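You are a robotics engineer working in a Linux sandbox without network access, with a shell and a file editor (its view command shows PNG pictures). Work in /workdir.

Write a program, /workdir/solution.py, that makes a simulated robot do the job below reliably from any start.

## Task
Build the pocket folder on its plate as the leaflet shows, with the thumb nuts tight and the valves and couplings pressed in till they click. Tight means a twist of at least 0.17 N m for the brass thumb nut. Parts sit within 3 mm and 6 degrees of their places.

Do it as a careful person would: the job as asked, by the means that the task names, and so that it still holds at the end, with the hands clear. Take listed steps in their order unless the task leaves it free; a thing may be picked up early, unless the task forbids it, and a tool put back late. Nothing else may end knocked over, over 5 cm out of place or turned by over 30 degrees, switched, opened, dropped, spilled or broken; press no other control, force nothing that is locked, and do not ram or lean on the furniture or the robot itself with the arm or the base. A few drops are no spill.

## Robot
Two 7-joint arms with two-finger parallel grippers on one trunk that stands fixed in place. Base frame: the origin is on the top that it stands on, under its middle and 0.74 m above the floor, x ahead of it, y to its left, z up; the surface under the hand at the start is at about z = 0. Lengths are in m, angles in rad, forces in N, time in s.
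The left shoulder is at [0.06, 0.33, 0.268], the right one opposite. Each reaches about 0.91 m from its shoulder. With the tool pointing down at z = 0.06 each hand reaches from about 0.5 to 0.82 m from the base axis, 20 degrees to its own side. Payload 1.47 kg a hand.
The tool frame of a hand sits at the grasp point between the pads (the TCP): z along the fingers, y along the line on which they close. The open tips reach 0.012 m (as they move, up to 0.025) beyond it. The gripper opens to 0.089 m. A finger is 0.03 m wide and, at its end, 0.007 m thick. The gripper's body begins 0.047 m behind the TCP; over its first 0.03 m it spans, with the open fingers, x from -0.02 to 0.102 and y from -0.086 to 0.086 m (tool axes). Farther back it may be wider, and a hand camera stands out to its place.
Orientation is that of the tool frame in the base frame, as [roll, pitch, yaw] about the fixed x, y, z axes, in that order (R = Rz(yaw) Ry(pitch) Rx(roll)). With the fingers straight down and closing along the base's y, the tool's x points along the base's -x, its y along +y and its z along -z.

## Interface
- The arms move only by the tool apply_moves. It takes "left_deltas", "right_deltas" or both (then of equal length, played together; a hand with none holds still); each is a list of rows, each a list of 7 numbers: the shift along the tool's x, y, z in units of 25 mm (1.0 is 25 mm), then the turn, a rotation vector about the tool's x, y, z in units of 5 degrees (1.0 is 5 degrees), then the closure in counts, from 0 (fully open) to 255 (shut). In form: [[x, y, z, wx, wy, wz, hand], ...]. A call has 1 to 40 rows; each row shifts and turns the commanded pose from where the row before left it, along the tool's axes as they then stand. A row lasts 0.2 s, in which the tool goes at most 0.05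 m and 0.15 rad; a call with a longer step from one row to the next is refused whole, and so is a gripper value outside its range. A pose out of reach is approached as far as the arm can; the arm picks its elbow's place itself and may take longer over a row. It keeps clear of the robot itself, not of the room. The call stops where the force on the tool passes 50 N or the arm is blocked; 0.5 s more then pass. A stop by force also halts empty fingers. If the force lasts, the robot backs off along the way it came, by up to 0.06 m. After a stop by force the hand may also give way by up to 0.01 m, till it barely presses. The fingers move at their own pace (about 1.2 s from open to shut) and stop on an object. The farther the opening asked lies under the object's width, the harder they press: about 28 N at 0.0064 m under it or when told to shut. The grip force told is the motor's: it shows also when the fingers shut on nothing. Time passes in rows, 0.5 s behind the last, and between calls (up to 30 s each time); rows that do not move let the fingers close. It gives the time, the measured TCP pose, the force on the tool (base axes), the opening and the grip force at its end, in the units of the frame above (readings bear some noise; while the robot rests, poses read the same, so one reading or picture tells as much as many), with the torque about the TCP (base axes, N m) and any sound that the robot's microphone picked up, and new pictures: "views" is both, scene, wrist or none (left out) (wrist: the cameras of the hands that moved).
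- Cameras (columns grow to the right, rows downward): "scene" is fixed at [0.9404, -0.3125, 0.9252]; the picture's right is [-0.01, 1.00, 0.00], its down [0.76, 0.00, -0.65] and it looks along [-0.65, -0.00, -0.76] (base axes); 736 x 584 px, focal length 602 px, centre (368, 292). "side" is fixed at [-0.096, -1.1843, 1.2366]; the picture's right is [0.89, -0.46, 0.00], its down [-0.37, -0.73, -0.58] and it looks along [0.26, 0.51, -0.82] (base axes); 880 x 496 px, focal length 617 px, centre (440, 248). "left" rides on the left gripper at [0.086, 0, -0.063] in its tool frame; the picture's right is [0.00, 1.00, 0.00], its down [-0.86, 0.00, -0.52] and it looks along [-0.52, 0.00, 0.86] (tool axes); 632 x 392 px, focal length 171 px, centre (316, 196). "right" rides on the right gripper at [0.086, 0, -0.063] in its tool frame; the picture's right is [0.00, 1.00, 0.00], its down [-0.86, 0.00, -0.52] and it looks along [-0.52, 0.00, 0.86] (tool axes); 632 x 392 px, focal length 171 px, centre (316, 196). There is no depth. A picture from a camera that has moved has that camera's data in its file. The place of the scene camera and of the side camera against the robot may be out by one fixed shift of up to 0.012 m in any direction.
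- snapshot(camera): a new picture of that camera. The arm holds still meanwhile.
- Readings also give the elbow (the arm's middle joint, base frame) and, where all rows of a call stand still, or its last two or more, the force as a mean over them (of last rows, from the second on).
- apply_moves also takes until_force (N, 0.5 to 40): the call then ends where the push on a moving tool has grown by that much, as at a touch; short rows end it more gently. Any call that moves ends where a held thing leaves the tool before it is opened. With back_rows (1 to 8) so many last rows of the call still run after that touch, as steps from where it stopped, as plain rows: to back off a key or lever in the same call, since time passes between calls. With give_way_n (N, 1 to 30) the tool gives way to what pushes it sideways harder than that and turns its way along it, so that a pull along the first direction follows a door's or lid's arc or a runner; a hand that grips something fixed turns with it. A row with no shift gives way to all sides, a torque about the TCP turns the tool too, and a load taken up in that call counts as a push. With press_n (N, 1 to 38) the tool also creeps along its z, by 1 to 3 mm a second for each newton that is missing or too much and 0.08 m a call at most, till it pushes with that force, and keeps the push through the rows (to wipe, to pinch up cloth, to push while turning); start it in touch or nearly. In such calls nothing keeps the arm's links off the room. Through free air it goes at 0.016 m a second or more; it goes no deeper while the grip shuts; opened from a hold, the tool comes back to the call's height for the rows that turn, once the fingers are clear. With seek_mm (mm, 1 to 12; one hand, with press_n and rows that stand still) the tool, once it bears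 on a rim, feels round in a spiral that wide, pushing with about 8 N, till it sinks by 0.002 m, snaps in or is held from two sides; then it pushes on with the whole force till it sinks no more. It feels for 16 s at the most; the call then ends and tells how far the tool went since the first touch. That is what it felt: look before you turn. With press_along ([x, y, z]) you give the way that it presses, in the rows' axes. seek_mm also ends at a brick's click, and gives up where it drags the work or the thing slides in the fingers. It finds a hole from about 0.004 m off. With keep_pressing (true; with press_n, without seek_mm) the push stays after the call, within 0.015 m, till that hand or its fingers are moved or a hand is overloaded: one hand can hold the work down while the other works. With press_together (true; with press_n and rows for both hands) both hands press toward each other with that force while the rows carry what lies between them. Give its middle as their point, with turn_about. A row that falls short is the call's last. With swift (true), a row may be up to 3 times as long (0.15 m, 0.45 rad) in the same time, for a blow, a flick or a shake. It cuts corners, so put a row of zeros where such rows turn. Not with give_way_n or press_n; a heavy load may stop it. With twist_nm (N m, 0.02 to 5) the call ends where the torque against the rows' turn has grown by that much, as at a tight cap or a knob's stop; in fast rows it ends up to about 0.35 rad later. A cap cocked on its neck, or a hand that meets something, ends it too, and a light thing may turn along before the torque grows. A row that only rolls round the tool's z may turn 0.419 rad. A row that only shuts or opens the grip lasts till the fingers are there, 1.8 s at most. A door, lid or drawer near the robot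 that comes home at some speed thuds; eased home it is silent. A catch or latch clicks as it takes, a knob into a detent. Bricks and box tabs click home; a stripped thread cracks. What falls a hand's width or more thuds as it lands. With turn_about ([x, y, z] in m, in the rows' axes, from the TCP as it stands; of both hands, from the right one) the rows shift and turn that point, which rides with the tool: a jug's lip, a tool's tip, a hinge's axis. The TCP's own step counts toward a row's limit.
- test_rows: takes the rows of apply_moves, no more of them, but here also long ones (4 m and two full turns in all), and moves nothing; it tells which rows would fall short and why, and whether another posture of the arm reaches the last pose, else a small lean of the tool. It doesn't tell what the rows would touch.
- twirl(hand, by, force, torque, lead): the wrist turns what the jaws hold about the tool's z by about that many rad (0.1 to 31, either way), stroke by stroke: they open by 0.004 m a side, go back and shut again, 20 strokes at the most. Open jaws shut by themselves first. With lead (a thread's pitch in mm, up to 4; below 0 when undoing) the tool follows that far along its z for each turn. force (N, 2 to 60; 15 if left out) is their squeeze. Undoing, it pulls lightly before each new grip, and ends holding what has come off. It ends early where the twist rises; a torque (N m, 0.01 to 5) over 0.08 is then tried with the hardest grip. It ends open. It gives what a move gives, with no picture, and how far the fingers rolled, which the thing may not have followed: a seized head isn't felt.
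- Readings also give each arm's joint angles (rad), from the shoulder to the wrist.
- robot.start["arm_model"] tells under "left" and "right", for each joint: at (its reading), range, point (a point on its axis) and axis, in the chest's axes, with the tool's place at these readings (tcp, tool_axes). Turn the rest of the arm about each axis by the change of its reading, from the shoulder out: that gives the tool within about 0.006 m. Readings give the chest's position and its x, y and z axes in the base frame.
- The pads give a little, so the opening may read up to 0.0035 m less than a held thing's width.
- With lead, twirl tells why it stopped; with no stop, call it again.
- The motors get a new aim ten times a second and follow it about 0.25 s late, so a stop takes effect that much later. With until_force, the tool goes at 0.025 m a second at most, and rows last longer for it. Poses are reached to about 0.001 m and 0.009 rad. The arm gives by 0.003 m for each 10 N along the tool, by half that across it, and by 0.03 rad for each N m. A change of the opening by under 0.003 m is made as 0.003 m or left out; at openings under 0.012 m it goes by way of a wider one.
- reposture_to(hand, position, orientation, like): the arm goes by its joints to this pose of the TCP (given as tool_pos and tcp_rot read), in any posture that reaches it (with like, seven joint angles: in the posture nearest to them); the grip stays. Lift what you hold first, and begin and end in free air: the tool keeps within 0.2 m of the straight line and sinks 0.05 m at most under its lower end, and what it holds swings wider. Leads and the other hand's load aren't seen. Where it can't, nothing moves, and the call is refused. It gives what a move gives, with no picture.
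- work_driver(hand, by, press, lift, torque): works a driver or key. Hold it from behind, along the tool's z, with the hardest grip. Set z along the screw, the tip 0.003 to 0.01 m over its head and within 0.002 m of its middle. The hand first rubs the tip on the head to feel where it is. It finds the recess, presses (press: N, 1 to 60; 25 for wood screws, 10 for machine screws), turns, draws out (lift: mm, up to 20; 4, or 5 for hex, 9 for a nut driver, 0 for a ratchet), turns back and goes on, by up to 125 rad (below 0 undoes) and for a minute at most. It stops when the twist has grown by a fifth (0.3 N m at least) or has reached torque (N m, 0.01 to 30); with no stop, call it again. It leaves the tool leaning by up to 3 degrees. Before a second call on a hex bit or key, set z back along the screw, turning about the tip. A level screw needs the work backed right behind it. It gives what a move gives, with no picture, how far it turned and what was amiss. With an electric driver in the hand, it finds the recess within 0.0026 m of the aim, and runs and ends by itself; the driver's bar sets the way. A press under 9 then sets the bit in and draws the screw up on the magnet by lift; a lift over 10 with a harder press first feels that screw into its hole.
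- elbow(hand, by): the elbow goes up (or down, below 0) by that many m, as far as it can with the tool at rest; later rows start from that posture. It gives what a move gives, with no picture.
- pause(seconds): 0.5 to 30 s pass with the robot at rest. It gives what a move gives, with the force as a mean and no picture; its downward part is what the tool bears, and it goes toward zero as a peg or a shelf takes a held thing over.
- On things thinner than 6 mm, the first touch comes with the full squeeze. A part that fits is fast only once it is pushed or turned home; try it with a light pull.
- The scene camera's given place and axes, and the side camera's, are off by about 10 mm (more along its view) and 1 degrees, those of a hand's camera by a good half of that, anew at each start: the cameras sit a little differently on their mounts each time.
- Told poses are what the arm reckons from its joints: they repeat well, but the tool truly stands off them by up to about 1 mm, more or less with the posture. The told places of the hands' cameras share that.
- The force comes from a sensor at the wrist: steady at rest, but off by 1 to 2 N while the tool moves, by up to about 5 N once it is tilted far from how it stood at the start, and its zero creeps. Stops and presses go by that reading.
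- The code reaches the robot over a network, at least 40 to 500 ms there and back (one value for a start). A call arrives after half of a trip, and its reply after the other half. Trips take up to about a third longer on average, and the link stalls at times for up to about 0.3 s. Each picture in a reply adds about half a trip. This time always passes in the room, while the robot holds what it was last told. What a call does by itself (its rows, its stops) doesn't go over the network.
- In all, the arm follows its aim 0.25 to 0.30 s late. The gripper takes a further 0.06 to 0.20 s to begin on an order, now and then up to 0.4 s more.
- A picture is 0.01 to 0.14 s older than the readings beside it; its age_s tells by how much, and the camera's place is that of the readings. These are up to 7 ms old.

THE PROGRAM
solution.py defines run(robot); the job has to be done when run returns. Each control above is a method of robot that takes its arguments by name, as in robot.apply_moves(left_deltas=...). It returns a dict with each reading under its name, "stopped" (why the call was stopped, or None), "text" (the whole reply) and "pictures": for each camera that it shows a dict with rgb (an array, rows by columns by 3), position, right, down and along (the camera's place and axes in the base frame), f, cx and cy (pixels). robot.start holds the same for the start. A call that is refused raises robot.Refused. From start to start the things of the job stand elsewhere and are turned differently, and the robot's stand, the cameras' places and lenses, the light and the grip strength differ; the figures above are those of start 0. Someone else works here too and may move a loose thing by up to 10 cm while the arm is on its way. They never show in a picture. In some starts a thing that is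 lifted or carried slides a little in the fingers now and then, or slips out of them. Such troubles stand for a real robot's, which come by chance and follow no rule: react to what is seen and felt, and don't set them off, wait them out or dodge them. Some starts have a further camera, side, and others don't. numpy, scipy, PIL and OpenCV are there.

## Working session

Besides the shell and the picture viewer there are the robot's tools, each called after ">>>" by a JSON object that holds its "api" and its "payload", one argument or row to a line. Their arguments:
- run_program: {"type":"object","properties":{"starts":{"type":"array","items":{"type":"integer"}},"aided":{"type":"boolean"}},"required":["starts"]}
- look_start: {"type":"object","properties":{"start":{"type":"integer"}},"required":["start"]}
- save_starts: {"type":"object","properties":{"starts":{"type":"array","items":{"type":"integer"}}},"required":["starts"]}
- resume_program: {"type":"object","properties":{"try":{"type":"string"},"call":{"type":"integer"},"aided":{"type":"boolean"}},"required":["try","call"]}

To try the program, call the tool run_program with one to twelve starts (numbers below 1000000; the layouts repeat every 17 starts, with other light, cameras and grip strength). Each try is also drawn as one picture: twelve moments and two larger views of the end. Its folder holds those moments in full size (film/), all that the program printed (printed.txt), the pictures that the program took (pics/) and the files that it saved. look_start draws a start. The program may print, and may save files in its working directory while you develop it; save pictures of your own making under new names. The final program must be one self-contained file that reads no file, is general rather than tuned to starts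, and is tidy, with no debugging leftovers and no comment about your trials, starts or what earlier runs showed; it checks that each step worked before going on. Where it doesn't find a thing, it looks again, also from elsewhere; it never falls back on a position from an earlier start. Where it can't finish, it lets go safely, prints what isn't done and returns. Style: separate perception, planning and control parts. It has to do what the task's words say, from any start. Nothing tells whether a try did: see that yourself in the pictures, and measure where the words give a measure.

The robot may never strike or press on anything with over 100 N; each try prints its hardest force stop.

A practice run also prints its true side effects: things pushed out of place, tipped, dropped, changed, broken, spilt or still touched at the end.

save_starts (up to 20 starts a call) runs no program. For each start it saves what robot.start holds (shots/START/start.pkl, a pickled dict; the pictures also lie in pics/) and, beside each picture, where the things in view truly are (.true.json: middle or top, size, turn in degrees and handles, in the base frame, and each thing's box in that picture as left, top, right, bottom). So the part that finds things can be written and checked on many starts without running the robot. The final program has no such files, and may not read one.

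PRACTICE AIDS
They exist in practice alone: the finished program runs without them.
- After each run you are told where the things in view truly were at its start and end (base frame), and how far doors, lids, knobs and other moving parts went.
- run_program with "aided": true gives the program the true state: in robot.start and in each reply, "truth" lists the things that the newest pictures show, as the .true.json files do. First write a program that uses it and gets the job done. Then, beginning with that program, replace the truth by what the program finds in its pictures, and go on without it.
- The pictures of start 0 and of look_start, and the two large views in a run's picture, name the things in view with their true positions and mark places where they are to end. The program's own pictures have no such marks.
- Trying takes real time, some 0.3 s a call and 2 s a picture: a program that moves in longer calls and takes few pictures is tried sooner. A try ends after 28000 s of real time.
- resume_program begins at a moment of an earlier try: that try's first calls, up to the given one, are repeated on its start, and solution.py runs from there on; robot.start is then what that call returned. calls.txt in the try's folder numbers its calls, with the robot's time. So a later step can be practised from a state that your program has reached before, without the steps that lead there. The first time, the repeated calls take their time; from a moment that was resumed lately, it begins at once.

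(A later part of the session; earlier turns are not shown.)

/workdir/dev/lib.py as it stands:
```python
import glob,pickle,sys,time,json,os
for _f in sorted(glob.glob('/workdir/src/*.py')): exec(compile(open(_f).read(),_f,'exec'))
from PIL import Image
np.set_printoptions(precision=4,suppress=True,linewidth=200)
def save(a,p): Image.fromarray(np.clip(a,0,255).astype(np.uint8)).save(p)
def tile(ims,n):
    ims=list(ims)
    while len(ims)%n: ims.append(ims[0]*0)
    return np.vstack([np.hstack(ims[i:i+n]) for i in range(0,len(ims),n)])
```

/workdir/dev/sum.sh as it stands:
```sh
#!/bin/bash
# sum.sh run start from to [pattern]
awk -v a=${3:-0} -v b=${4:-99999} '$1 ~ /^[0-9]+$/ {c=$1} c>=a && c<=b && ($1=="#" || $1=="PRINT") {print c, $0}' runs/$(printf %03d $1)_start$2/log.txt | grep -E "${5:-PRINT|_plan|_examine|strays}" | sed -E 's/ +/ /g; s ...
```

>>> {"api": "run_program", "payload": {
  "starts": [104,110,111,112,113,114,115,116,117,118]
}}

```text
start 104: the program ran to its end; ended at 2636 s after 1245 calls; force stops 1, the hardest at 50 N; side effects: none; picture: runs/041_start104/film.png
truly, at the start (base frame, m): pocket template middle [0.642, 0.349, 0.013], turned -8.0 degrees; long folding bar middle [0.487, 0.434, 0.014], turned -86.0 degrees; air cylinder middle [0.179, 0.319, 0.015], turned 140.0 degrees; short folding bar middle [0.585, 0.479, 0.014], turned -152.0 degrees; air cylinder middle [0.154, 0.078, 0.015], turned 43.0 degrees; short folding bar middle [0.239, 0.469, 0.014], turned 40.0 degrees; air cylinder middle [-0.169, 0.029, 0.015], turned -132.0 degrees; long folding bar middle [0.316, 0.587, 0.014], turned -119.0 degrees; air cylinder middle [0.002, 0.167, 0.015], turned -125.0 degrees; air manifold middle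 [0.524, 0.614, 0.011], turned -38.0 degrees; brass thumb nut middle [0.051, -0.067, 0.007], turned -167.0 degrees; throttle valve middle [0.147, -0.002, 0.007], turned -68.0 degrees; brass thumb nut middle [0.117, -0.034, 0.007], turned -145.0 degrees; throttle valve middle [-0.037, -0.105, 0.007], turned -128.0 degrees; brass thumb nut middle [0.098, 0.251, 0.007], turned -43.0 degrees; throttle valve middle [0.207, 0.006, 0.007], turned -25.0 degrees
truly, at the end (base frame, m): pocket template middle [0.385, 0.18, 0.027], turned -135.0 degrees; long folding bar middle [0.452, 0.228, 0.028], turned -42.0 degrees; air cylinder middle [0.308, 0.087, 0.029], turned 132.0 degrees; short folding bar middle [0.362, 0.258, 0.028], turned 18.0 degrees; air cylinder middle [0.478, 0.257, 0.029], turned -42.0 degrees; short folding bar middle [0.308, 0.203, 0.028], turned 71.0 degrees; air cylinder middle [0.271, 0.216, 0.029], turned 71.0 degrees; long folding bar middle [0.338, 0.113, 0.028], turned 132.0 degrees; air cylinder middle [0.35, 0.294, 0.029], turned 19.0 degrees; air manifold middle [0.459, 0.107, 0.025], turned -135.0 degrees; brass thumb nut middle [0.243, 0.226, 0.051], turned -161.0 degrees; throttle valve middle [0.273, 0.216, 0.051], turned -30.0 degrees; brass thumb nut middle [0.34, 0.323, 0.051], turned -101.0 degrees; throttle valve middle [0.31, 0.089, 0.051], turned 52.0 degrees; brass thumb nut middle [0.286, 0.068, 0.051], turned -90.0 degrees; throttle valve middle [0.351, 0.292, 0.051], turned -63.0 degrees
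[680] thumb nut: the left hand fell short of its goal
[693] thumb nut: the left hand fell short of its goal
[1237] The folder is built.
[1237] fitted 20, clock 2636 cpu 252 real 2556 views 116

start 110: the program ran to its end; ended at 3996 s after 2054 calls; force stops 0; side effects: none; picture: runs/041_start110/film.png
truly, at the start (base frame, m): pocket template middle [0.471, 0.521, 0.013], turned -178.0 degrees; long folding bar middle [0.267, 0.514, 0.014], turned 0.0 degrees; air cylinder middle [0.074, 0.118, 0.015], turned 114.0 degrees; short folding bar middle [0.068, 0.46, 0.014], turned -89.0 degrees; air cylinder middle [0.257, -0.164, 0.015], turned -139.0 degrees; short folding bar middle [0.068, 0.538, 0.014], turned -70.0 degrees; air cylinder middle [0.308, -0.063, 0.015], turned -179.0 degrees; long folding bar middle [0.223, 0.599, 0.014], turned 137.0 degrees; air cylinder middle [0.512, -0.281, 0.015], turned 98.0 degrees; air manifold middle [0.423, 0.66, 0.011], turned -38.0 degrees; brass thumb nut middle [0.155, 0.292, 0.007], turned -157.0 degrees; throttle valve middle [0.374, -0.209, 0.007], turned 131.0 degrees; brass thumb nut middle [0.61, -0.128, 0.007], turned -31.0 degrees; throttle valve middle [0.099, -0.153, 0.007], turned 82.0 degrees; brass thumb nut middle [0.303, -0.252, 0.007], turned 173.0 degrees; throttle valve middle [0.504, 0.12, 0.007], turned -79.0 degrees
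truly, at the end (base frame, m): pocket template middle [0.344, 0.2, 0.027], turned -90.0 degrees; long folding bar middle [0.358, 0.119, 0.028], turned 177.0 degrees; air cylinder middle [0.24, 0.256, 0.029], turned 64.0 degrees; short folding bar middle [0.274, 0.162, 0.028], turned 116.0 degrees; air cylinder middle [0.356, 0.08, 0.029], turned 177.0 degrees; short folding bar middle [0.274, 0.239, 0.028], turned 63.0 degrees; air cylinder middle [0.356, 0.319, 0.029], turned 3.0 degrees; long folding bar middle [0.358, 0.281, 0.028], turned 3.0 degrees; air cylinder middle [0.239, 0.146, 0.029], turned 117.0 degrees; air manifold middle [0.423, 0.66, 0.011], turned -38.0 degrees; brass thumb nut middle [0.354, 0.05, 0.051], turned 94.0 degrees; throttle valve middle [0.355, 0.317, 0.051], turned -89.0 degrees; brass thumb nut middle [0.212, 0.269, 0.051], turned -11.0 degrees; throttle valve middle [0.242, 0.255, 0.051], turned -24.0 degrees; brass thumb nut middle [0.354, 0.35, 0.051], turned -70.0 degrees; throttle valve middle [0.401, 0.148, 0.024], turned -25.0 degrees
[174] short bar: the short bar slipped out of the fingers
[233] short bar: it has been laid down and must be looked at anew
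[653] thumb nut: the right hand fell short of its goal
[672] thumb nut: the right hand fell short of its goal
[698] thumb nut: the right hand met something on its way
[1042] valve: the valve slipped out of the fingers
[1085] valve: the valve slipped out of the fingers
[1111] valve: it doesn't lie where it was seen
[1487] no view: the right arm found no way
[2044] Stopped: no valve was found that can be taken.
[2047] Not done: valve 4, the manifold, the red coupling, the green coupling.
[2047] fitted 16, clock 3996 cpu 631 real 3712 views 319

start 111: the program ran to its end; ended at 2893 s after 1393 calls; force stops 0; side effects: none; picture: runs/041_start111/film.png
truly, at the start (base frame, m): pocket template middle [0.386, 0.405, 0.013], turned -171.0 degrees; long folding bar middle [0.232, 0.389, 0.014], turned 68.0 degrees; air cylinder middle [0.118, 0.035, 0.015], turned 32.0 degrees; short folding bar middle [0.528, 0.566, 0.014], turned -76.0 degrees; air cylinder middle [0.32, -0.203, 0.015], turned -174.0 degrees; short folding bar middle [0.131, 0.23, 0.014], turned 124.0 degrees; air cylinder middle [0.095, -0.133, 0.015], turned 20.0 degrees; long folding bar middle [0.047, 0.515, 0.014], turned -24.0 degrees; air cylinder middle [0.346, -0.293, 0.015], turned 109.0 degrees; air manifold middle [0.333, 0.581, 0.011], turned -11.0 degrees; brass thumb nut middle [0.545, -0.087, 0.007], turned -18.0 degrees; throttle valve middle [0.26, -0.228, 0.007], turned 69.0 degrees; brass thumb nut middle [0.29, -0.391, 0.007], turned -87.0 degrees; throttle valve middle [0.365, -0.476, 0.007], turned -76.0 degrees; brass thumb nut middle [0.177, -0.126, 0.007], turned 94.0 degrees; throttle valve middle [0.512, -0.336, 0.007], turned -33.0 degrees
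truly, at the end (base frame, m): pocket template middle [0.344, 0.1, 0.027], turned -90.0 degrees; long folding bar middle [0.358, 0.019, 0.028], turned 176.0 degrees; air cylinder middle [0.355, -0.02, 0.029], turned 177.0 degrees; short folding bar middle [0.274, 0.137, 0.028], turned 63.0 degrees; air cylinder middle [0.357, 0.219, 0.029], turned 3.0 degrees; short folding bar middle [0.275, 0.062, 0.028], turned 117.0 degrees; air cylinder middle [0.24, 0.045, 0.029], turned 117.0 degrees; long folding bar middle [0.358, 0.18, 0.028], turned 3.0 degrees; air cylinder middle [0.24, 0.155, 0.029], turned 63.0 degrees; air manifold middle [0.449, 0.1, 0.025], turned -90.0 degrees; brass thumb nut middle [0.354, -0.05, 0.051], turned -138.0 degrees; throttle valve middle [0.243, 0.154, 0.051], turned -55.0 degrees; brass thumb nut middle [0.212, 0.169, 0.051], turned -41.0 degrees; throttle valve middle [0.357, 0.216, 0.052], turned -60.0 degrees; brass thumb nut middle [0.354, 0.25, 0.051], turned -143.0 degrees; throttle valve middle [0.243, 0.046, 0.051], turned 18.0 degrees
[176] long bar: the long bar slipped out of the fingers
[301] short bar: the short bar slipped out of the fingers
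[549] thumb nut: the thumb nut slipped out of the fingers
[582] thumb nut: it has been laid down and must be looked at anew
[611] thumb nut: it has been laid down and must be looked at anew
[940] valve: it is held the wrong way round
[1003] valve: it is held the wrong way round
[1288] green coupling: the right hand fell short of its goal
[1316] green coupling: it has been laid down and must be looked at anew
[1384] The folder is built.
[1384] fitted 20, clock 2893 cpu 245 real 2731 views 161

start 112: the program ran to its end; ended at 2105 s after 1144 calls; force stops 0; side effects: none; picture: runs/041_start112/film.png
truly, at the start (base frame, m): pocket template middle [0.466, 0.436, 0.013], turned 157.0 degrees; long folding bar middle [0.263, 0.385, 0.014], turned -53.0 degrees; air cylinder middle [0.354, -0.361, 0.015], turned -177.0 degrees; short folding bar middle [0.339, 0.599, 0.014], turned 114.0 degrees; air cylinder middle [0.054, -0.12, 0.015], turned -132.0 degrees; short folding bar middle [0.027, 0.142, 0.014], turned -23.0 degrees; air cylinder middle [0.105, -0.202, 0.015], turned 76.0 degrees; long folding bar middle [0.125, 0.462, 0.014], turned -143.0 degrees; air cylinder middle [0.228, -0.264, 0.015], turned -153.0 degrees; air manifold middle [0.24, 0.573, 0.011], turned 121.0 degrees; brass thumb nut middle [0.47, -0.036, 0.007], turned -164.0 degrees; throttle valve middle [0.474, -0.16, 0.007], turned 40.0 degrees; brass thumb nut middle [0.238, -0.129, 0.007], turned 3.0 degrees; throttle valve middle [0.375, -0.096, 0.007], turned -178.0 degrees; brass thumb nut middle [0.471, -0.091, 0.007], turned 174.0 degrees; throttle valve middle [0.175, -0.41, 0.007], turned -66.0 degrees
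truly, at the end (base frame, m): pocket template middle [0.295, 0.1, 0.027], turned -90.0 degrees; long folding bar middle [0.308, 0.181, 0.028], turned 3.0 degrees; air cylinder middle [0.307, 0.22, 0.029], turned 3.0 degrees; short folding bar middle [0.224, 0.062, 0.028], turned 116.0 degrees; air cylinder middle [0.189, 0.156, 0.029], turned 64.0 degrees; short folding bar middle [0.224, 0.139, 0.028], turned 63.0 degrees; air cylinder middle [0.307, -0.02, 0.029], turned 177.0 degrees; long folding bar middle [0.308, 0.019, 0.028], turned 177.0 degrees; air cylinder middle [0.189, 0.045, 0.029], turned 117.0 degrees; air manifold middle [0.398, 0.099, 0.025], turned -90.0 degrees; brass thumb nut middle [0.162, 0.169, 0.051], turned -109.0 degrees; throttle valve middle [0.19, 0.046, 0.051], turned 36.0 degrees; brass thumb nut middle [0.304, 0.25, 0.051], turned -111.0 degrees; throttle valve middle [0.307, -0.017, 0.051], turned 53.0 degrees; brass thumb nut middle [0.162, 0.031, 0.051], turned -167.0 degrees; throttle valve middle [0.191, 0.155, 0.051], turned -37.0 degrees
[880] valve: it is held the wrong way round
[1137] The folder is built.
[1137] fitted 20, clock 2105 cpu 151 real 2112 views 106

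start 113: the program ran to its end; ended at 2048 s after 1063 calls; force stops 0; side effects: none; picture: runs/041_start113/film.png
truly, at the start (base frame, m): pocket template middle [0.463, 0.461, 0.013], turned 3.0 degrees; long folding bar middle [0.18, 0.505, 0.014], turned 96.0 degrees; air cylinder middle [0.118, 0.217, 0.015], turned 87.0 degrees; short folding bar middle [0.267, 0.563, 0.014], turned 134.0 degrees; air cylinder middle [0.097, -0.158, 0.015], turned 72.0 degrees; short folding bar middle [0.148, 0.384, 0.014], turned -67.0 degrees; air cylinder middle [0.489, -0.221, 0.015], turned 77.0 degrees; long folding bar middle [0.356, 0.471, 0.014], turned 83.0 degrees; air cylinder middle [0.076, 0.085, 0.015], turned -175.0 degrees; air manifold middle [0.18, 0.7, 0.011], turned -36.0 degrees; brass thumb nut middle [0.362, 0.001, 0.007], turned -14.0 degrees; throttle valve middle [0.136, -0.068, 0.007], turned -150.0 degrees; brass thumb nut middle [0.28, -0.035, 0.007], turned -170.0 degrees; throttle valve middle [0.191, -0.189, 0.007], turned 71.0 degrees; brass thumb nut middle [0.366, -0.143, 0.007], turned -86.0 degrees; throttle valve middle [0.517, 0.163, 0.007], turned -16.0 degrees
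truly, at the end (base frame, m): pocket template middle [0.345, 0.2, 0.027], turned -90.0 degrees; long folding bar middle [0.358, 0.119, 0.028], turned 177.0 degrees; air cylinder middle [0.356, 0.08, 0.029], turned 177.0 degrees; short folding bar middle [0.275, 0.238, 0.028], turned 63.0 degrees; air cylinder middle [0.24, 0.145, 0.029], turned 117.0 degrees; short folding bar middle [0.274, 0.162, 0.028], turned 116.0 degrees; air cylinder middle [0.356, 0.319, 0.029], turned 3.0 degrees; long folding bar middle [0.358, 0.281, 0.028], turned 3.0 degrees; air cylinder middle [0.24, 0.256, 0.029], turned 63.0 degrees; air manifold middle [0.449, 0.2, 0.025], turned -90.0 degrees; brass thumb nut middle [0.212, 0.131, 0.051], turned 2.0 degrees; throttle valve middle [0.242, 0.254, 0.051], turned -42.0 degrees; brass thumb nut middle [0.354, 0.35, 0.051], turned -96.0 degrees; throttle valve middle [0.356, 0.317, 0.051], turned -42.0 degrees; brass thumb nut middle [0.212, 0.269, 0.051], turned 38.0 degrees; throttle valve middle [0.242, 0.146, 0.051], turned -47.0 degrees
[786] valve: it has been laid down and must be looked at anew
[1055] The folder is built.
[1055] fitted 20, clock 2048 cpu 156 real 2021 views 103

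start 114: the program ran to its end; ended at 2194 s after 1244 calls; force stops 0; side effects: none; picture: runs/041_start114/film.png
truly, at the start (base frame, m): pocket template middle [0.435, 0.56, 0.013], turned -38.0 degrees; long folding bar middle [0.018, 0.512, 0.014], turned -80.0 degrees; air cylinder middle [0.327, -0.171, 0.015], turned -8.0 degrees; short folding bar middle [0.246, 0.696, 0.014], turned 145.0 degrees; air cylinder middle [0.096, 0.0, 0.015], turned 9.0 degrees; short folding bar middle [0.119, 0.491, 0.014], turned 173.0 degrees; air cylinder middle [0.285, -0.065, 0.015], turned 86.0 degrees; long folding bar middle [0.529, 0.782, 0.014], turned 144.0 degrees; air cylinder middle [0.246, -0.181, 0.015], turned 40.0 degrees; air manifold middle [0.311, 0.815, 0.011], turned 65.0 degrees; brass thumb nut middle [0.397, -0.114, 0.007], turned 96.0 degrees; throttle valve middle [0.517, 0.058, 0.007], turned 57.0 degrees; brass thumb nut middle [0.106, 0.24, 0.007], turned 129.0 degrees; throttle valve middle [0.467, -0.125, 0.007], turned -38.0 degrees; brass thumb nut middle [0.176, -0.012, 0.007], turned -116.0 degrees; throttle valve middle [0.208, 0.03, 0.007], turned -143.0 degrees
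truly, at the end (base frame, m): pocket template middle [0.345, 0.3, 0.027], turned -90.0 degrees; long folding bar middle [0.359, 0.219, 0.028], turned 177.0 degrees; air cylinder middle [0.24, 0.245, 0.029], turned 117.0 degrees; short folding bar middle [0.274, 0.338, 0.028], turned 64.0 degrees; air cylinder middle [0.357, 0.181, 0.029], turned 177.0 degrees; short folding bar middle [0.274, 0.262, 0.028], turned 117.0 degrees; air cylinder middle [0.356, 0.42, 0.029], turned 3.0 degrees; long folding bar middle [0.358, 0.381, 0.028], turned 3.0 degrees; air cylinder middle [0.239, 0.356, 0.029], turned 63.0 degrees; air manifold middle [0.448, 0.3, 0.025], turned -90.0 degrees; brass thumb nut middle [0.212, 0.231, 0.051], turned -124.0 degrees; throttle valve middle [0.242, 0.246, 0.051], turned -28.0 degrees; brass thumb nut middle [0.354, 0.15, 0.051], turned 164.0 degrees; throttle valve middle [0.356, 0.418, 0.051], turned -86.0 degrees; brass thumb nut middle [0.354, 0.45, 0.051], turned 36.0 degrees; throttle valve middle [0.241, 0.355, 0.051], turned -18.0 degrees
[302] cylinder: the cylinder slipped out of the fingers
[356] cylinder: it has been laid down and must be looked at anew
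[376] cylinder: it doesn't lie where it was seen
[1063] red coupling: the left arm found no way
[1182] The folder is built.
[1182] fitted 20, clock 2194 cpu 213 real 2187 views 120

start 115: the program ran to its end; ended at 1971 s after 1069 calls; force stops 0; side effects: none; picture: runs/041_start115/film.png
truly, at the start (base frame, m): pocket template middle [0.444, 0.461, 0.013], turned -86.0 degrees; long folding bar middle [0.031, 0.156, 0.014], turned 75.0 degrees; air cylinder middle [0.284, -0.212, 0.015], turned -16.0 degrees; short folding bar middle [0.283, 0.392, 0.014], turned 54.0 degrees; air cylinder middle [0.504, -0.413, 0.015], turned 111.0 degrees; short folding bar middle [0.265, 0.494, 0.014], turned -119.0 degrees; air cylinder middle [0.576, -0.247, 0.015], turned -114.0 degrees; long folding bar middle [0.464, 0.342, 0.014], turned -162.0 degrees; air cylinder middle [0.334, -0.321, 0.015], turned -87.0 degrees; air manifold middle [0.298, 0.628, 0.011], turned 170.0 degrees; brass thumb nut middle [0.125, 0.213, 0.007], turned -132.0 degrees; throttle valve middle [0.116, -0.22, 0.007], turned -119.0 degrees; brass thumb nut middle [0.301, -0.473, 0.007], turned -10.0 degrees; throttle valve middle [0.107, -0.084, 0.007], turned 8.0 degrees; brass thumb nut middle [0.221, -0.275, 0.007], turned -75.0 degrees; throttle valve middle [0.185, -0.426, 0.007], turned -102.0 degrees
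truly, at the end (base frame, m): pocket template middle [0.343, 0.101, 0.027], turned -90.0 degrees; long folding bar middle [0.358, 0.019, 0.028], turned 177.0 degrees; air cylinder middle [0.24, 0.046, 0.029], turned 117.0 degrees; short folding bar middle [0.274, 0.063, 0.028], turned 116.0 degrees; air cylinder middle [0.24, 0.155, 0.029], turned 63.0 degrees; short folding bar middle [0.274, 0.138, 0.028], turned 63.0 degrees; air cylinder middle [0.356, 0.22, 0.029], turned 3.0 degrees; long folding bar middle [0.358, 0.181, 0.028], turned 3.0 degrees; air cylinder middle [0.356, -0.019, 0.029], turned 177.0 degrees; air manifold middle [0.448, 0.1, 0.025], turned -90.0 degrees; brass thumb nut middle [0.354, -0.05, 0.051], turned -107.0 degrees; throttle valve middle [0.356, -0.016, 0.051], turned 87.0 degrees; brass thumb nut middle [0.212, 0.031, 0.051], turned -48.0 degrees; throttle valve middle [0.241, 0.046, 0.052], turned 18.0 degrees; brass thumb nut middle [0.354, 0.25, 0.051], turned 3.0 degrees; throttle valve middle [0.356, 0.217, 0.051], turned -78.0 degrees
[534] thumb nut: it doesn't lie where it was seen
[929] red coupling: it lies otherwise than it seemed
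[1065] The folder is built.
[1065] fitted 20, clock 1971 cpu 155 real 1953 views 108

start 116: the program ran to its end; ended at 2637 s after 1356 calls; force stops 0; side effects: none; picture: runs/041_start116/film.png
truly, at the start (base frame, m): pocket template middle [0.37, 0.479, 0.013], turned -4.0 degrees; long folding bar middle [0.261, 0.725, 0.014], turned -14.0 degrees; air cylinder middle [0.035, -0.142, 0.015], turned -31.0 degrees; short folding bar middle [0.377, 0.622, 0.014], turned -177.0 degrees; air cylinder middle [0.321, -0.119, 0.015], turned -170.0 degrees; short folding bar middle [0.231, 0.574, 0.014], turned -32.0 degrees; air cylinder middle [0.229, -0.117, 0.015], turned -140.0 degrees; long folding bar middle [0.089, 0.53, 0.014], turned -157.0 degrees; air cylinder middle [0.609, -0.072, 0.015], turned -159.0 degrees; air manifold middle [0.49, 0.608, 0.011], turned 8.0 degrees; brass thumb nut middle [0.133, 0.251, 0.007], turned -101.0 degrees; throttle valve middle [0.137, -0.082, 0.007], turned 127.0 degrees; brass thumb nut middle [0.124, -0.229, 0.007], turned 9.0 degrees; throttle valve middle [0.349, -0.23, 0.007], turned -141.0 degrees; brass thumb nut middle [0.295, -0.293, 0.007], turned 143.0 degrees; throttle valve middle [0.28, -0.044, 0.007], turned -68.0 degrees
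truly, at the end (base frame, m): pocket template middle [0.345, 0.2, 0.027], turned -90.0 degrees; long folding bar middle [0.358, 0.281, 0.028], turned 4.0 degrees; air cylinder middle [0.356, 0.081, 0.029], turned 177.0 degrees; short folding bar middle [0.274, 0.239, 0.028], turned 63.0 degrees; air cylinder middle [0.24, 0.256, 0.029], turned 64.0 degrees; short folding bar middle [0.274, 0.162, 0.028], turned 116.0 degrees; air cylinder middle [0.356, 0.319, 0.029], turned 3.0 degrees; long folding bar middle [0.358, 0.119, 0.028], turned 177.0 degrees; air cylinder middle [0.24, 0.145, 0.029], turned 117.0 degrees; air manifold middle [0.448, 0.2, 0.025], turned -90.0 degrees; brass thumb nut middle [0.354, 0.05, 0.051], turned 11.0 degrees; throttle valve middle [0.356, 0.316, 0.051], turned -36.0 degrees; brass thumb nut middle [0.212, 0.131, 0.051], turned -90.0 degrees; throttle valve middle [0.242, 0.146, 0.051], turned -9.0 degrees; brass thumb nut middle [0.354, 0.35, 0.051], turned 110.0 degrees; throttle valve middle [0.242, 0.255, 0.051], turned -18.0 degrees
[118] template: the template slipped out of the fingers
[137] template: the left hand met something on its way
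[207] long bar: the long bar slipped out of the fingers
[501] thumb nut: the thumb nut slipped out of the fingers
[531] thumb nut: the thumb nut slipped out of the fingers
[1354] The folder is built.
[1354] fitted 20, clock 2637 cpu 337 real 2610 views 167

start 117: the program ran to its end; ended at 1948 s after 1058 calls; force stops 0; side effects: none; picture: runs/041_start117/film.png
truly, at the start (base frame, m): pocket template middle [0.411, 0.444, 0.013], turned 31.0 degrees; long folding bar middle [0.238, 0.421, 0.014], turned -168.0 degrees; air cylinder middle [0.08, 0.089, 0.015], turned 140.0 degrees; short folding bar middle [0.152, 0.529, 0.014], turned 82.0 degrees; air cylinder middle [0.104, -0.057, 0.015], turned -82.0 degrees; short folding bar middle [0.419, 0.623, 0.014], turned 180.0 degrees; air cylinder middle [0.289, -0.209, 0.015], turned -9.0 degrees; long folding bar middle [0.237, 0.654, 0.014], turned -110.0 degrees; air cylinder middle [0.46, -0.295, 0.015], turned 41.0 degrees; air manifold middle [0.423, 0.57, 0.011], turned 3.0 degrees; brass thumb nut middle [0.207, -0.069, 0.007], turned -136.0 degrees; throttle valve middle [0.326, -0.095, 0.007], turned 113.0 degrees; brass thumb nut middle [0.376, -0.094, 0.007], turned -22.0 degrees; throttle valve middle [0.531, -0.157, 0.007], turned -54.0 degrees; brass thumb nut middle [0.257, -0.295, 0.007], turned 98.0 degrees; throttle valve middle [0.352, -0.159, 0.007], turned 88.0 degrees
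truly, at the end (base frame, m): pocket template middle [0.344, 0.15, 0.027], turned -90.0 degrees; long folding bar middle [0.359, 0.068, 0.028], turned 177.0 degrees; air cylinder middle [0.356, 0.03, 0.029], turned 177.0 degrees; short folding bar middle [0.274, 0.111, 0.028], turned 117.0 degrees; air cylinder middle [0.24, 0.094, 0.029], turned 117.0 degrees; short folding bar middle [0.274, 0.189, 0.028], turned 63.0 degrees; air cylinder middle [0.356, 0.269, 0.029], turned 3.0 degrees; long folding bar middle [0.357, 0.23, 0.028], turned 3.0 degrees; air cylinder middle [0.239, 0.206, 0.029], turned 64.0 degrees; air manifold middle [0.448, 0.15, 0.025], turned -90.0 degrees; brass thumb nut middle [0.354, 0.3, 0.051], turned -107.0 degrees; throttle valve middle [0.356, 0.266, 0.051], turned -114.0 degrees; brass thumb nut middle [0.212, 0.219, 0.051], turned 67.0 degrees; throttle valve middle [0.242, 0.095, 0.051], turned -12.0 degrees; brass thumb nut middle [0.354, 0.0, 0.051], turned 99.0 degrees; throttle valve middle [0.241, 0.205, 0.051], turned 17.0 degrees
[1051] The folder is built.
[1051] fitted 20, clock 1948 cpu 132 real 1937 views 91

start 118: the program ran to its end; ended at 2123 s after 1097 calls; force stops 0; side effects: none; picture: runs/041_start118/film.png
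truly, at the start (base frame, m): pocket template middle [0.445, 0.446, 0.013], turned 93.0 degrees; long folding bar middle [0.173, 0.436, 0.014], turned 17.0 degrees; air cylinder middle [0.02, -0.115, 0.015], turned -90.0 degrees; short folding bar middle [0.262, 0.664, 0.014], turned -18.0 degrees; air cylinder middle [0.245, -0.156, 0.015], turned 94.0 degrees; short folding bar middle [0.091, 0.153, 0.014], turned 162.0 degrees; air cylinder middle [0.097, 0.054, 0.015], turned -147.0 degrees; long folding bar middle [0.293, 0.439, 0.014], turned -18.0 degrees; air cylinder middle [0.255, -0.335, 0.015], turned -51.0 degrees; air manifold middle [0.419, 0.624, 0.011], turned -59.0 degrees; brass thumb nut middle [0.152, -0.127, 0.007], turned 22.0 degrees; throttle valve middle [0.401, -0.302, 0.007], turned 162.0 degrees; brass thumb nut middle [0.375, -0.155, 0.007], turned 7.0 degrees; throttle valve middle [0.363, -0.235, 0.007], turned 154.0 degrees; brass thumb nut middle [0.29, -0.098, 0.007], turned -38.0 degrees; throttle valve middle [0.22, -0.244, 0.007], turned -166.0 degrees
truly, at the end (base frame, m): pocket template middle [0.343, 0.149, 0.027], turned -90.0 degrees; long folding bar middle [0.358, 0.069, 0.028], turned 177.0 degrees; air cylinder middle [0.238, 0.095, 0.029], turned 117.0 degrees; short folding bar middle [0.273, 0.112, 0.028], turned 117.0 degrees; air cylinder middle [0.355, 0.269, 0.029], turned 3.0 degrees; short folding bar middle [0.274, 0.189, 0.028], turned 63.0 degrees; air cylinder middle [0.356, 0.03, 0.029], turned 177.0 degrees; long folding bar middle [0.357, 0.231, 0.028], turned 3.0 degrees; air cylinder middle [0.238, 0.205, 0.029], turned 64.0 degrees; air manifold middle [0.449, 0.149, 0.025], turned -90.0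 degrees; brass thumb nut middle [0.212, 0.219, 0.051], turned 170.0 degrees; throttle valve middle [0.241, 0.096, 0.051], turned 28.0 degrees; brass thumb nut middle [0.354, 0.3, 0.051], turned 1.0 degrees; throttle valve middle [0.241, 0.204, 0.052], turned -71.0 degrees; brass thumb nut middle [0.212, 0.081, 0.051], turned -17.0 degrees; throttle valve middle [0.356, 0.266, 0.051], turned -96.0 degrees
[246] short bar: it doesn't lie where it was seen
[1087] The folder is built.
[1087] fitted 20, clock 2123 cpu 177 real 2129 views 110
```

```bash
cd /workdir; W=170 dev/sum.sh 41 110 1020 2050 "PRINT|_plan|_examine|adopt" | head -70
```

```text
1030 _plan RELAY down [1. -. -.] valve left c0.9 tilt0 op12 at [.504 .12 .007] cpu 4.4
1042 PRINT valve: the valve slipped out of the fingers
1045 _examine guess [.625 .373 .007] ev .39 -> None
1055 _examine guess [.526 .086 .007] ev .54 -> ev .48 [.526 .086 .007] down [1. -. .] floor -.1 cpu 1.4
1055 _plan RELAY down [1. -. -.] valve left c1.2 tilt-0 op12 at [.526 .086 .007] cpu 4.4
1074 _plan valve left c4.8 tilt58 op12 at [.359 .52 .007]
1085 PRINT valve: the valve slipped out of the fingers
1089 _examine guess [.625 .373 .007] ev .39 -> None
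1098 _examine guess [.363 .001 .01] ev .24 -> ev .22 [.355 .011 .013] down [1. -. -.03] floor 6.1 cpu 1.3
1107 _examine guess [.283 .148 .027] ev .21 -> ev .51 [.271 .162 .029] down [.26 . -.97] floor 11.9 cpu 1.5
1107 _plan RELAY down [1. -. -.] valve left c9.5 tilt-30 op12 at [.271 .162 .029]
1111 PRINT valve: it doesn't lie where it was seen
1115 _examine guess [.625 .373 .007] ev .39 -> None
1128 _examine guess [.397 -.06 .024] ev .41 -> ev .16 [.404 -.073 .014] down [.95 . -.3] floor 5.3 cpu 1.7
1137 _examine guess [.398 -.032 .022] ev .38 -> ev .32 [.409 -.04 .007] down [1. . -.] floor -.0 cpu 1.6
1164 _examine guess [.177 .059 .021] ev .46 -> ev .15 [.175 .059 .03] down [.77 -. -.64] floor 17.3 cpu 1.6
1185 _examine guess [.178 .072 .021] ev .39 -> ev .11 [.169 .065 .011] down [1. -. .09] floor 2.7 cpu 2.0
1195 _examine guess [.281 .14 .024] ev .34 -> ev .13 [.281 .139 .021] down [.87 -. -.49] floor 11.1 cpu 1.5
1225 _examine guess [.163 .136 .02] ev .35 -> ev .16 [.17 .142 .016] down [.93 . .36] floor 5.1 cpu 1.6
1238 _examine guess [.198 .338 .024] ev .30 -> ev .15 [.199 .335 .021] down [1. -. -.] floor 14.0 cpu 1.5
1253 _examine guess [.365 .009 .02] ev .50 -> ev .32 [.36 .021 .023] down [.96 -. .28] floor 12.5 cpu 1.4
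1287 _examine guess [-.09 -.095 .007] ev .32 -> ev .18 [-.101 -.097 .015] down [.38 -. -.93] floor -2.2 cpu 5.2
1313 _examine guess [.17 .065 .008] ev .29 -> ev .15 [.17 .069 .004] down [.98 . -.18] floor -3.7 cpu 1.6
1322 _examine guess [.279 .185 .023] ev .23 -> ev .20 [.275 .179 .021] down [1. . .] floor 14.0 cpu 1.5
1326 _examine guess [.042 .991 .005] ev .59 -> None
1329 _examine guess [.16 1.036 .006] ev .55 -> None
1329 _examine guess [.17 1.008 .008] ev .54 -> None
1349 _examine guess [.178 .327 .022] ev .43 -> ev .27 [.181 .328 .062] down [.58 . -.82] floor 47.1 cpu 1.8
1487 PRINT no view: the right arm found no way
1710 _examine guess [.398 -.034 .021] ev .43 -> ev .25 [.41 -.039 .025] down [.85 . -.52] floor 14.9 cpu 1.3
1723 _examine guess [.398 -.061 .021] ev .42 -> ev .18 [.404 -.075 .019] down [.99 . .11] floor 11.3 cpu 1.4
1741 _examine guess [.282 .141 .024] ev .46 -> ev .28 [.28 .144 .021] down [1. . .] floor 13.9 cpu 1.5
1753 _examine guess [.041 -.26 .007] ev .35 -> None
1762 _examine guess [.402 -.087 .023] ev .42 -> ev .27 [.408 -.093 .007] down [1. -. .] floor -.0 cpu 1.6
1771 _examine guess [.408 -.057 .025] ev .40 -> ev .30 [.409 -.055 .007] down [1. . -.] floor .0 cpu 1.6
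1789 _examine guess [.07 .973 .01] ev .60 -> None
1801 _examine guess [.14 -.015 .006] ev .45 -> ev .04 [.137 -.006 .013] down [.64 -. -.77] floor -1.0 cpu 1.4
1810 _examine guess [.285 .263 .024] ev .36 -> ev .32 [.284 .261 .027] down [.87 . .49] floor 13.8 cpu 1.4
1825 _examine guess [.496 .89 .007] ev .33 -> ev .22 [.497 .893 .004] down [1. . .06] floor -3.2 cpu 1.3
1825 _examine guess [.262 1.008 .006] ev .56 -> None
1840 _examine guess [.372 .007 .019] ev .60 -> ev .24 [.367 .02 .021] down [1. . -.09] floor 13.7 cpu 1.5
1849 _examine guess [.361 .007 .02] ev .57 -> ev .30 [.351 .018 .021] down [1. . -.] floor 14.0 cpu 1.4
1868 _examine guess [-.09 -.095 .007] ev .33 -> ev .25 [-.103 -.093 .012] down [.83 -. -.56] floor 1.0 cpu 1.5
1890 _examine guess [.463 .007 .019] ev .49 -> ev .12 [.455 .012 .02] down [.93 -. -.36] floor 11.4 cpu 3.4
1899 _examine guess [.486 -.115 .023] ev .43 -> ev .22 [.491 -.127 .022] down [.9 -. .43] floor 9.4 cpu 1.6
1907 _examine guess [.041 -.26 .007] ev .35 -> None
1918 _examine guess [.496 .89 .007] ev .33 -> ev .17 [.49 .893 .016] down [.94 -. -.34] floor 6.7 cpu 1.4
1938 _examine guess [-.09 -.095 .007] ev .33 -> ev .18 [-.102 -.094 .014] down [.83 -. -.55] floor 3.2 cpu 7.3
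1948 _examine guess [.398 -.063 .021] ev .41 -> ev .19 [.402 -.059 .015] down [.98 . -.22] floor 6.7 cpu 2.1
1957 _examine guess [.398 -.028 .022] ev .38 -> ev .16 [.403 -.042 .016] down [1. -. .07] floor 8.8 cpu 1.5
1974 _examine guess [.283 .141 .024] ev .47 -> ev .14 [.283 .148 .028] down [.98 . .19] floor 19.8 cpu 1.5
1995 _examine guess [.486 -.115 .022] ev .45 -> ev .22 [.485 -.112 .032] down [.99 . -.14] floor 24.6 cpu 1.6
2004 _examine guess [.403 -.055 .023] ev .37 -> ev .15 [.403 -.057 .017] down [1. . -.] floor 9.6 cpu 1.5
2007 _examine guess [.794 -.225 .007] ev .47 -> None
2016 _examine guess [-.111 -.007 .016] ev .46 -> None
2024 _examine guess [.074 .947 .007] ev .60 -> None
2024 _examine guess [.071 .971 .01] ev .57 -> None
2035 _examine guess [.14 -.015 .007] ev .45 -> ev -.01 [.129 -.023 .014] down [.93 -. -.37] floor 5.0 cpu 1.5
2044 _examine guess [.279 .257 .023] ev .31 -> ev .64 [.274 .242 .031] down [.28 . -.96] floor 13.9 cpu 1.3
2044 PRINT Stopped: no valve was found that can be taken.
2047 PRINT Not done: valve 4, the manifold, the red coupling, the green coupling.
2047 PRINT fitted 16, clock 3996 cpu 631 real 3712 views 319
```

View /workdir/runs/041_start110/film.png

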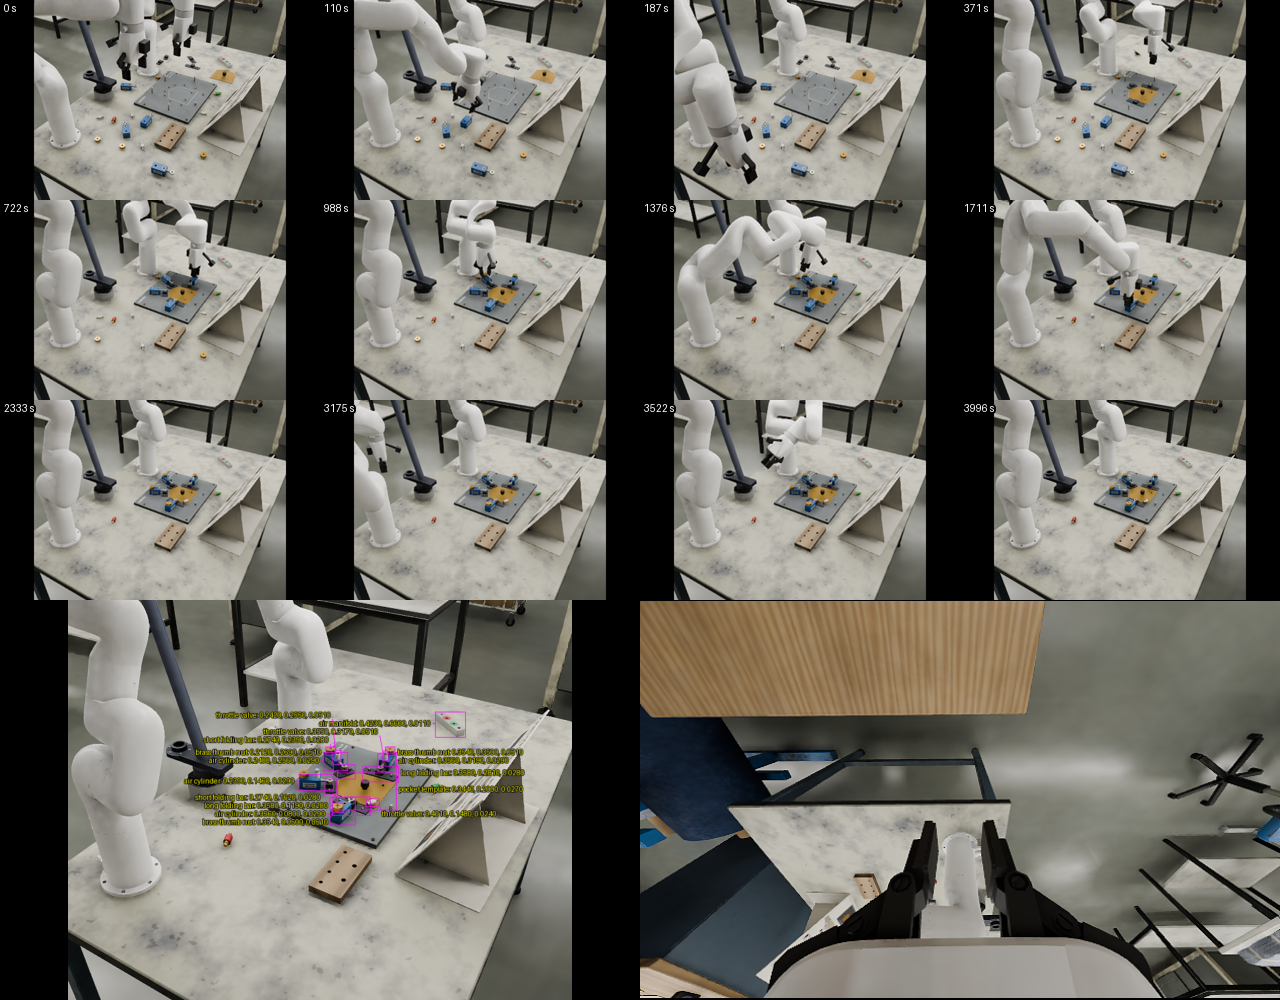

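```bash
cd /workdir; cat dev/rl.py; sed -n 1,200p dev/hooks.py | head -80; ls runs/041_start110 | head -20; ls dev
```

```text
# loads run logs
exec(open('/workdir/dev/data.py').read())
KN={k.name:k for k in KINDS}
def rundir(n,s=None): return sorted(glob.glob('/workdir/runs/%03d_start%s'%(n,'*' if s is None else s)))[0]
def runlog(d):
    L=pickle.load(open(d+'/log.pkl','rb')); V=[]
    for r in L['views']:
        if r['picture']['rgb'].ndim<3: r['picture']['rgb']=cv2.imdecode(r['picture']['rgb'],1)
        v=View(r['picture'],r['tool'],r['opening'],r['balls'],L['end']['corr'][r['side']]); v.__dict__.update(side=r['side'],tag=r['tag'],call=r['call'],held=r['held'],state=r['state'],truth=r.get('truth'),joints=r.get('joints')); V.append(v)
    return L,V
def scene_of(L,st):
    arms={s:Linkage(s,L['start']) for s in SIDES}; sc=Scene([a.shoulder for a in arms.values()])
    sc.plate=Body(PLATE,st['plate']); sc.leaflet=Body(LEAFLET,st['leaflet'])
    sc.loose=[Thing(KN[n],*r) for n,*r in st['loose']]; sc.fitted=[Thing(KN[n],T) for n,T in st['fitted']]; sc.ground=list(st['ground'])
    for t in sc.loose: t.inspected=True
    return sc,arms
import json
def picview(d,n,opening=0.042):
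    f=glob.glob('%s/pics/%03d_*.png'%(d,n))[0]; p=json.load(open(f[:-3]+'json')); p['rgb']=cv2.imread(f)[...,::-1].copy()
    mount=frame(np.column_stack([[0,1,0],[-0.857,0,-0.515],[-0.515,0,0.857]]),[0.086,0,-0.063])
    tool=camera_pose(p)@inverse(mount)
    return View(p,tool,opening,MAST_BALLS,np.eye(4))
# development only: logs calls and views
exec(open('/workdir/dev/lib.py').read())
import traceback,inspect,shutil
LOG=dict(views=[],marks=[]); CALLS=[int(os.environ.get('CALL0',0))]; T0=time.time(); OUT=open('log.txt','w',buffering=1)
shutil.copytree('/workdir/src','src_used',dirs_exist_ok=True)
_print=print
def note(*a): _print(*a,file=OUT)
def print(*a,**k): _print('[%d]'%CALLS[0],*a,**k); note('PRINT',*a)
def who():
    f=sys._getframe(2); names=[]
    while f and len(names)<3:
        n=f.f_code.co_name
        if f.f_code.co_filename.startswith('/workdir/src') and not n.startswith(('_play','_note','<','move','_follow','go_by','picture','view','action')): names.append(n)
        f=f.f_back
    return '<'.join(names)
class Proxy:
    def __init__(s,r): s._r=r; s.start=r.start; s.Refused=r.Refused
    def __getattr__(s,n):
        f=getattr(s._r,n)
        def g(**k):
            CALLS[0]+=1
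            try: o=f(**k)
            except s.Refused as e: CALLS[0]-=1; note(CALLS[0],'REFUSED',n,who(),str(e)[:30],np.round(k.get('position',0),3),np.round(k.get('like',0),2)); LOG.setdefault('refused',[]).append((k,RIGS[-1].postures,RIGS[-1].hands[k.get('hand','left')].opening)); raise
            side=k.get('hand') or k.get('camera') or ('left' if 'left_deltas' in k else 'right')
            if 'truth' in o and o['truth']: LOG['truth']=o['truth']
            if n=='test_rows': return o
            if n=='snapshot': note(CALLS[0],'snap',side,who(),'view',len(LOG['views'])); return o
            extra=[l for l in o['text'].split('\n') if not l.startswith(('left_','right_','chest','clock','stops so far','hardest press')) and 'joints allow' not in l]
            note('%d %.0fs %s %s %s'%(CALLS[0],o['clock'],side[0],n[:5],who()),np.round(np.array(o[side+'_tool_pos'])*1000,1),'F',o[side+'_contact_force'],'T',o[side+'_torque'],'w',o[side+'_grip_width'],*[e[:200] for e in extra],*(['q',o[side+'_joint angles']] if n[:5]=='repos' or 'roll' in who() else []))
            LOG['clock']=o['clock']
            return o
        return g
_view=Rig.view; _init=View.__init__
def init(s,picture,tool,opening,balls,correction):
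    _init(s,picture,tool,opening,balls,correction); p=dict(picture); p['rgb']=cv2.imencode('.png',picture['rgb'])[1]; s.raw=dict(call=CALLS[0],picture=p,tool=tool,opening=opening,balls=balls)
View.__init__=init
def view(s,hand):
    v=_view(s,hand); v.raw.update(side=hand.side,tag=who(),held=hand.held and (hand.held.kind.name,hand.held.pose.copy()),state=state(s),truth=LOG.get('truth'),joints=s.postures); LOG['views'].append(v.raw); return v
Rig.view=view
def state(rig):
    sc=rig.scene; return dict(plate=sc.plate and sc.plate.pose,leaflet=sc.leaflet and sc.leaflet.pose,loose=[(t.kind.name,t.pose,t.evidence,t.pixel,t.support) for t in sc.loose],fitted=[(t.kind.name,t.pose) for t in sc.fitted],corr={k:h.correction for k,h in rig.hands.items()},ground=np.array(sc.ground))
RIGS=[]; _rinit=Rig.__init__
def rinit(s,robot): _rinit(s,robot); RIGS.append(s)
Rig.__init__=rinit
def spy(owner,name,show):
    f=owner[name] if isinstance(owner,dict) else inspect.getattr_static(owner,name); static=isinstance(f,staticmethod); f=f.__func__ if static else f
    def g(*a,**k):
        t=time.process_time(); r=f(*a,**k)
        try: note('   #',name,show(r,*a),*(['cpu %.1f'%(time.process_time()-t)] if time.process_time()-t>1 else []))
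        except Exception as e: note('   # spy',name,repr(e))
        return r
    if isinstance(owner,dict): owner[name]=g
    else: setattr(owner,name,staticmethod(g) if static else g)
def six(a,b): return np.round(untwist(inverse(a)@b)/[MM,MM,MM,DEG,DEG,DEG],1)
def tdesc(p): return 'None' if not p else '%s %s c%.1f tilt%.0f op%.0f at %s'%(p.thing.kind.name,p.station.side,p.cost,np.degrees(np.arcsin(p.station.approach.pose[2,0])),(p.station.approach.opening-(p.grip.width if hasattr(p,'grip') else 0))/MM,np.round(p.thing.middle,3))
exec(open('/workdir/dev/spies.py').read())
def dump(robot):
    sys.stdout.flush()
    LOG['start']={k:v for k,v in robot.start.items() if k!='pictures'}; LOG['end']=state(RIGS[-1]); LOG['mount']={k:h.mount for k,h in RIGS[-1].hands.items()}
    pickle.dump(LOG,open('log.pkl','wb')); print('fitted %d, clock %.0f cpu %.0f real %.0f views %d'%(len(LOG['end']['fitted']),LOG.get('clock',0),time.process_time(),time.time()-T0,len(LOG['views'])))
def logged(job):
    def run(robot):
        try: job(Proxy(robot))
        except Exception: print(traceback.format_exc()[-400:])
        finally: dump(robot)
    return run
def devjob(order):
    def job(robot):
        rig=Rig(robot); f=Fitter(rig); rig.find_fixtures(); rig.search(KINDS,rig.scene.plate.middle); done={}
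        for name,kind,base,seat in order:
            try:
                if base is None or base in done:
                    done[name]=f.fit(kind,done[base] if base else rig.scene.plate,seat)
                    if kind is NUT: f.tighten(done[name])
            except (Setback,Hopeless) as e:
                print('STOP',name,e); f.clear_hands()
        for h in rig.hands.values(): rig.park(h)
    return logged(job)
ORDER=[('t',TEMPLATE,None,TEMPLATE_SEAT)]+[('b%d'%i,k,None,BAR_SEATS[i]) for k,i in ((LONG_BAR,0),(LONG_BAR,3),(SHORT_BAR,1),(SHORT_BAR,2))]+[('c%d'%i,CYLINDER,None,s) for i,s in enumerate(CYLINDER_SEATS)]+[('n%d'%i,NUT,None,s@NUT_SEAT) for i,s in enumerate(CYLINDER_SEATS)]+[('v%d'%i,VALVE,'c%d'%i,VALVE_SEAT) for i in range(4)]+[('m',MANIFOLD,None,MANIFOLD_SEAT),('r',RED_COUPLING,'m',RED_SEAT),('g',GREEN_COUPLING,'m',GREEN_SEAT)]
def only(*names): return devjob([o for o in ORDER if o[0] in names])
calls.txt
film
film.png
log.pkl
log.txt
pics
printed.txt
solution.py
src_used
__pycache__
ba_parts.py
ba_parts2.py
ba_pins.py
ba_plate.pkl
ba_plate.py
ba_plate14.pkl
ba_plate14.py
base.py
build.py
carve.py
core.py
crops.py
data.py
drops.py
ed.py
ex.py
hooks.py
inject.py
lay.txt
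lg.sh
lib.py
look.py
m1.py
m2.py
mont.py
p1.py
p2.py
p3.py
p5.py
poses_left.pkl
poses_right.pkl
probe_guard.py
rl.py
show.py
spies.py
sum.sh
t1.py
t10.py
t11.py
t12.py
t13.py
t14.py
t15.py
t16.py
t17.py
t18.py
t19.py
t2.py
t20.py
t21.py
t22.py
t23.py
t24.py
t25.py
t26.py
t27.py
t28.py
t29.py
t3.py
t30.py
t31.py
t32.py
t33.py
t34.py
t35.py
t4.py
t40.py
t41.py
t42.py
t43.py
t44.py
t45.py
t46.py
t47.py
t48.py
t49.py
t5.py
t50.py
t51.py
t52.py
t53.py
t54.py
t55.py
t56.py
t57.py
t58.py
t59.py
t6.py
t60.py
t7.py
t8.py
t9.py
top.py
v.py
x1.py
```

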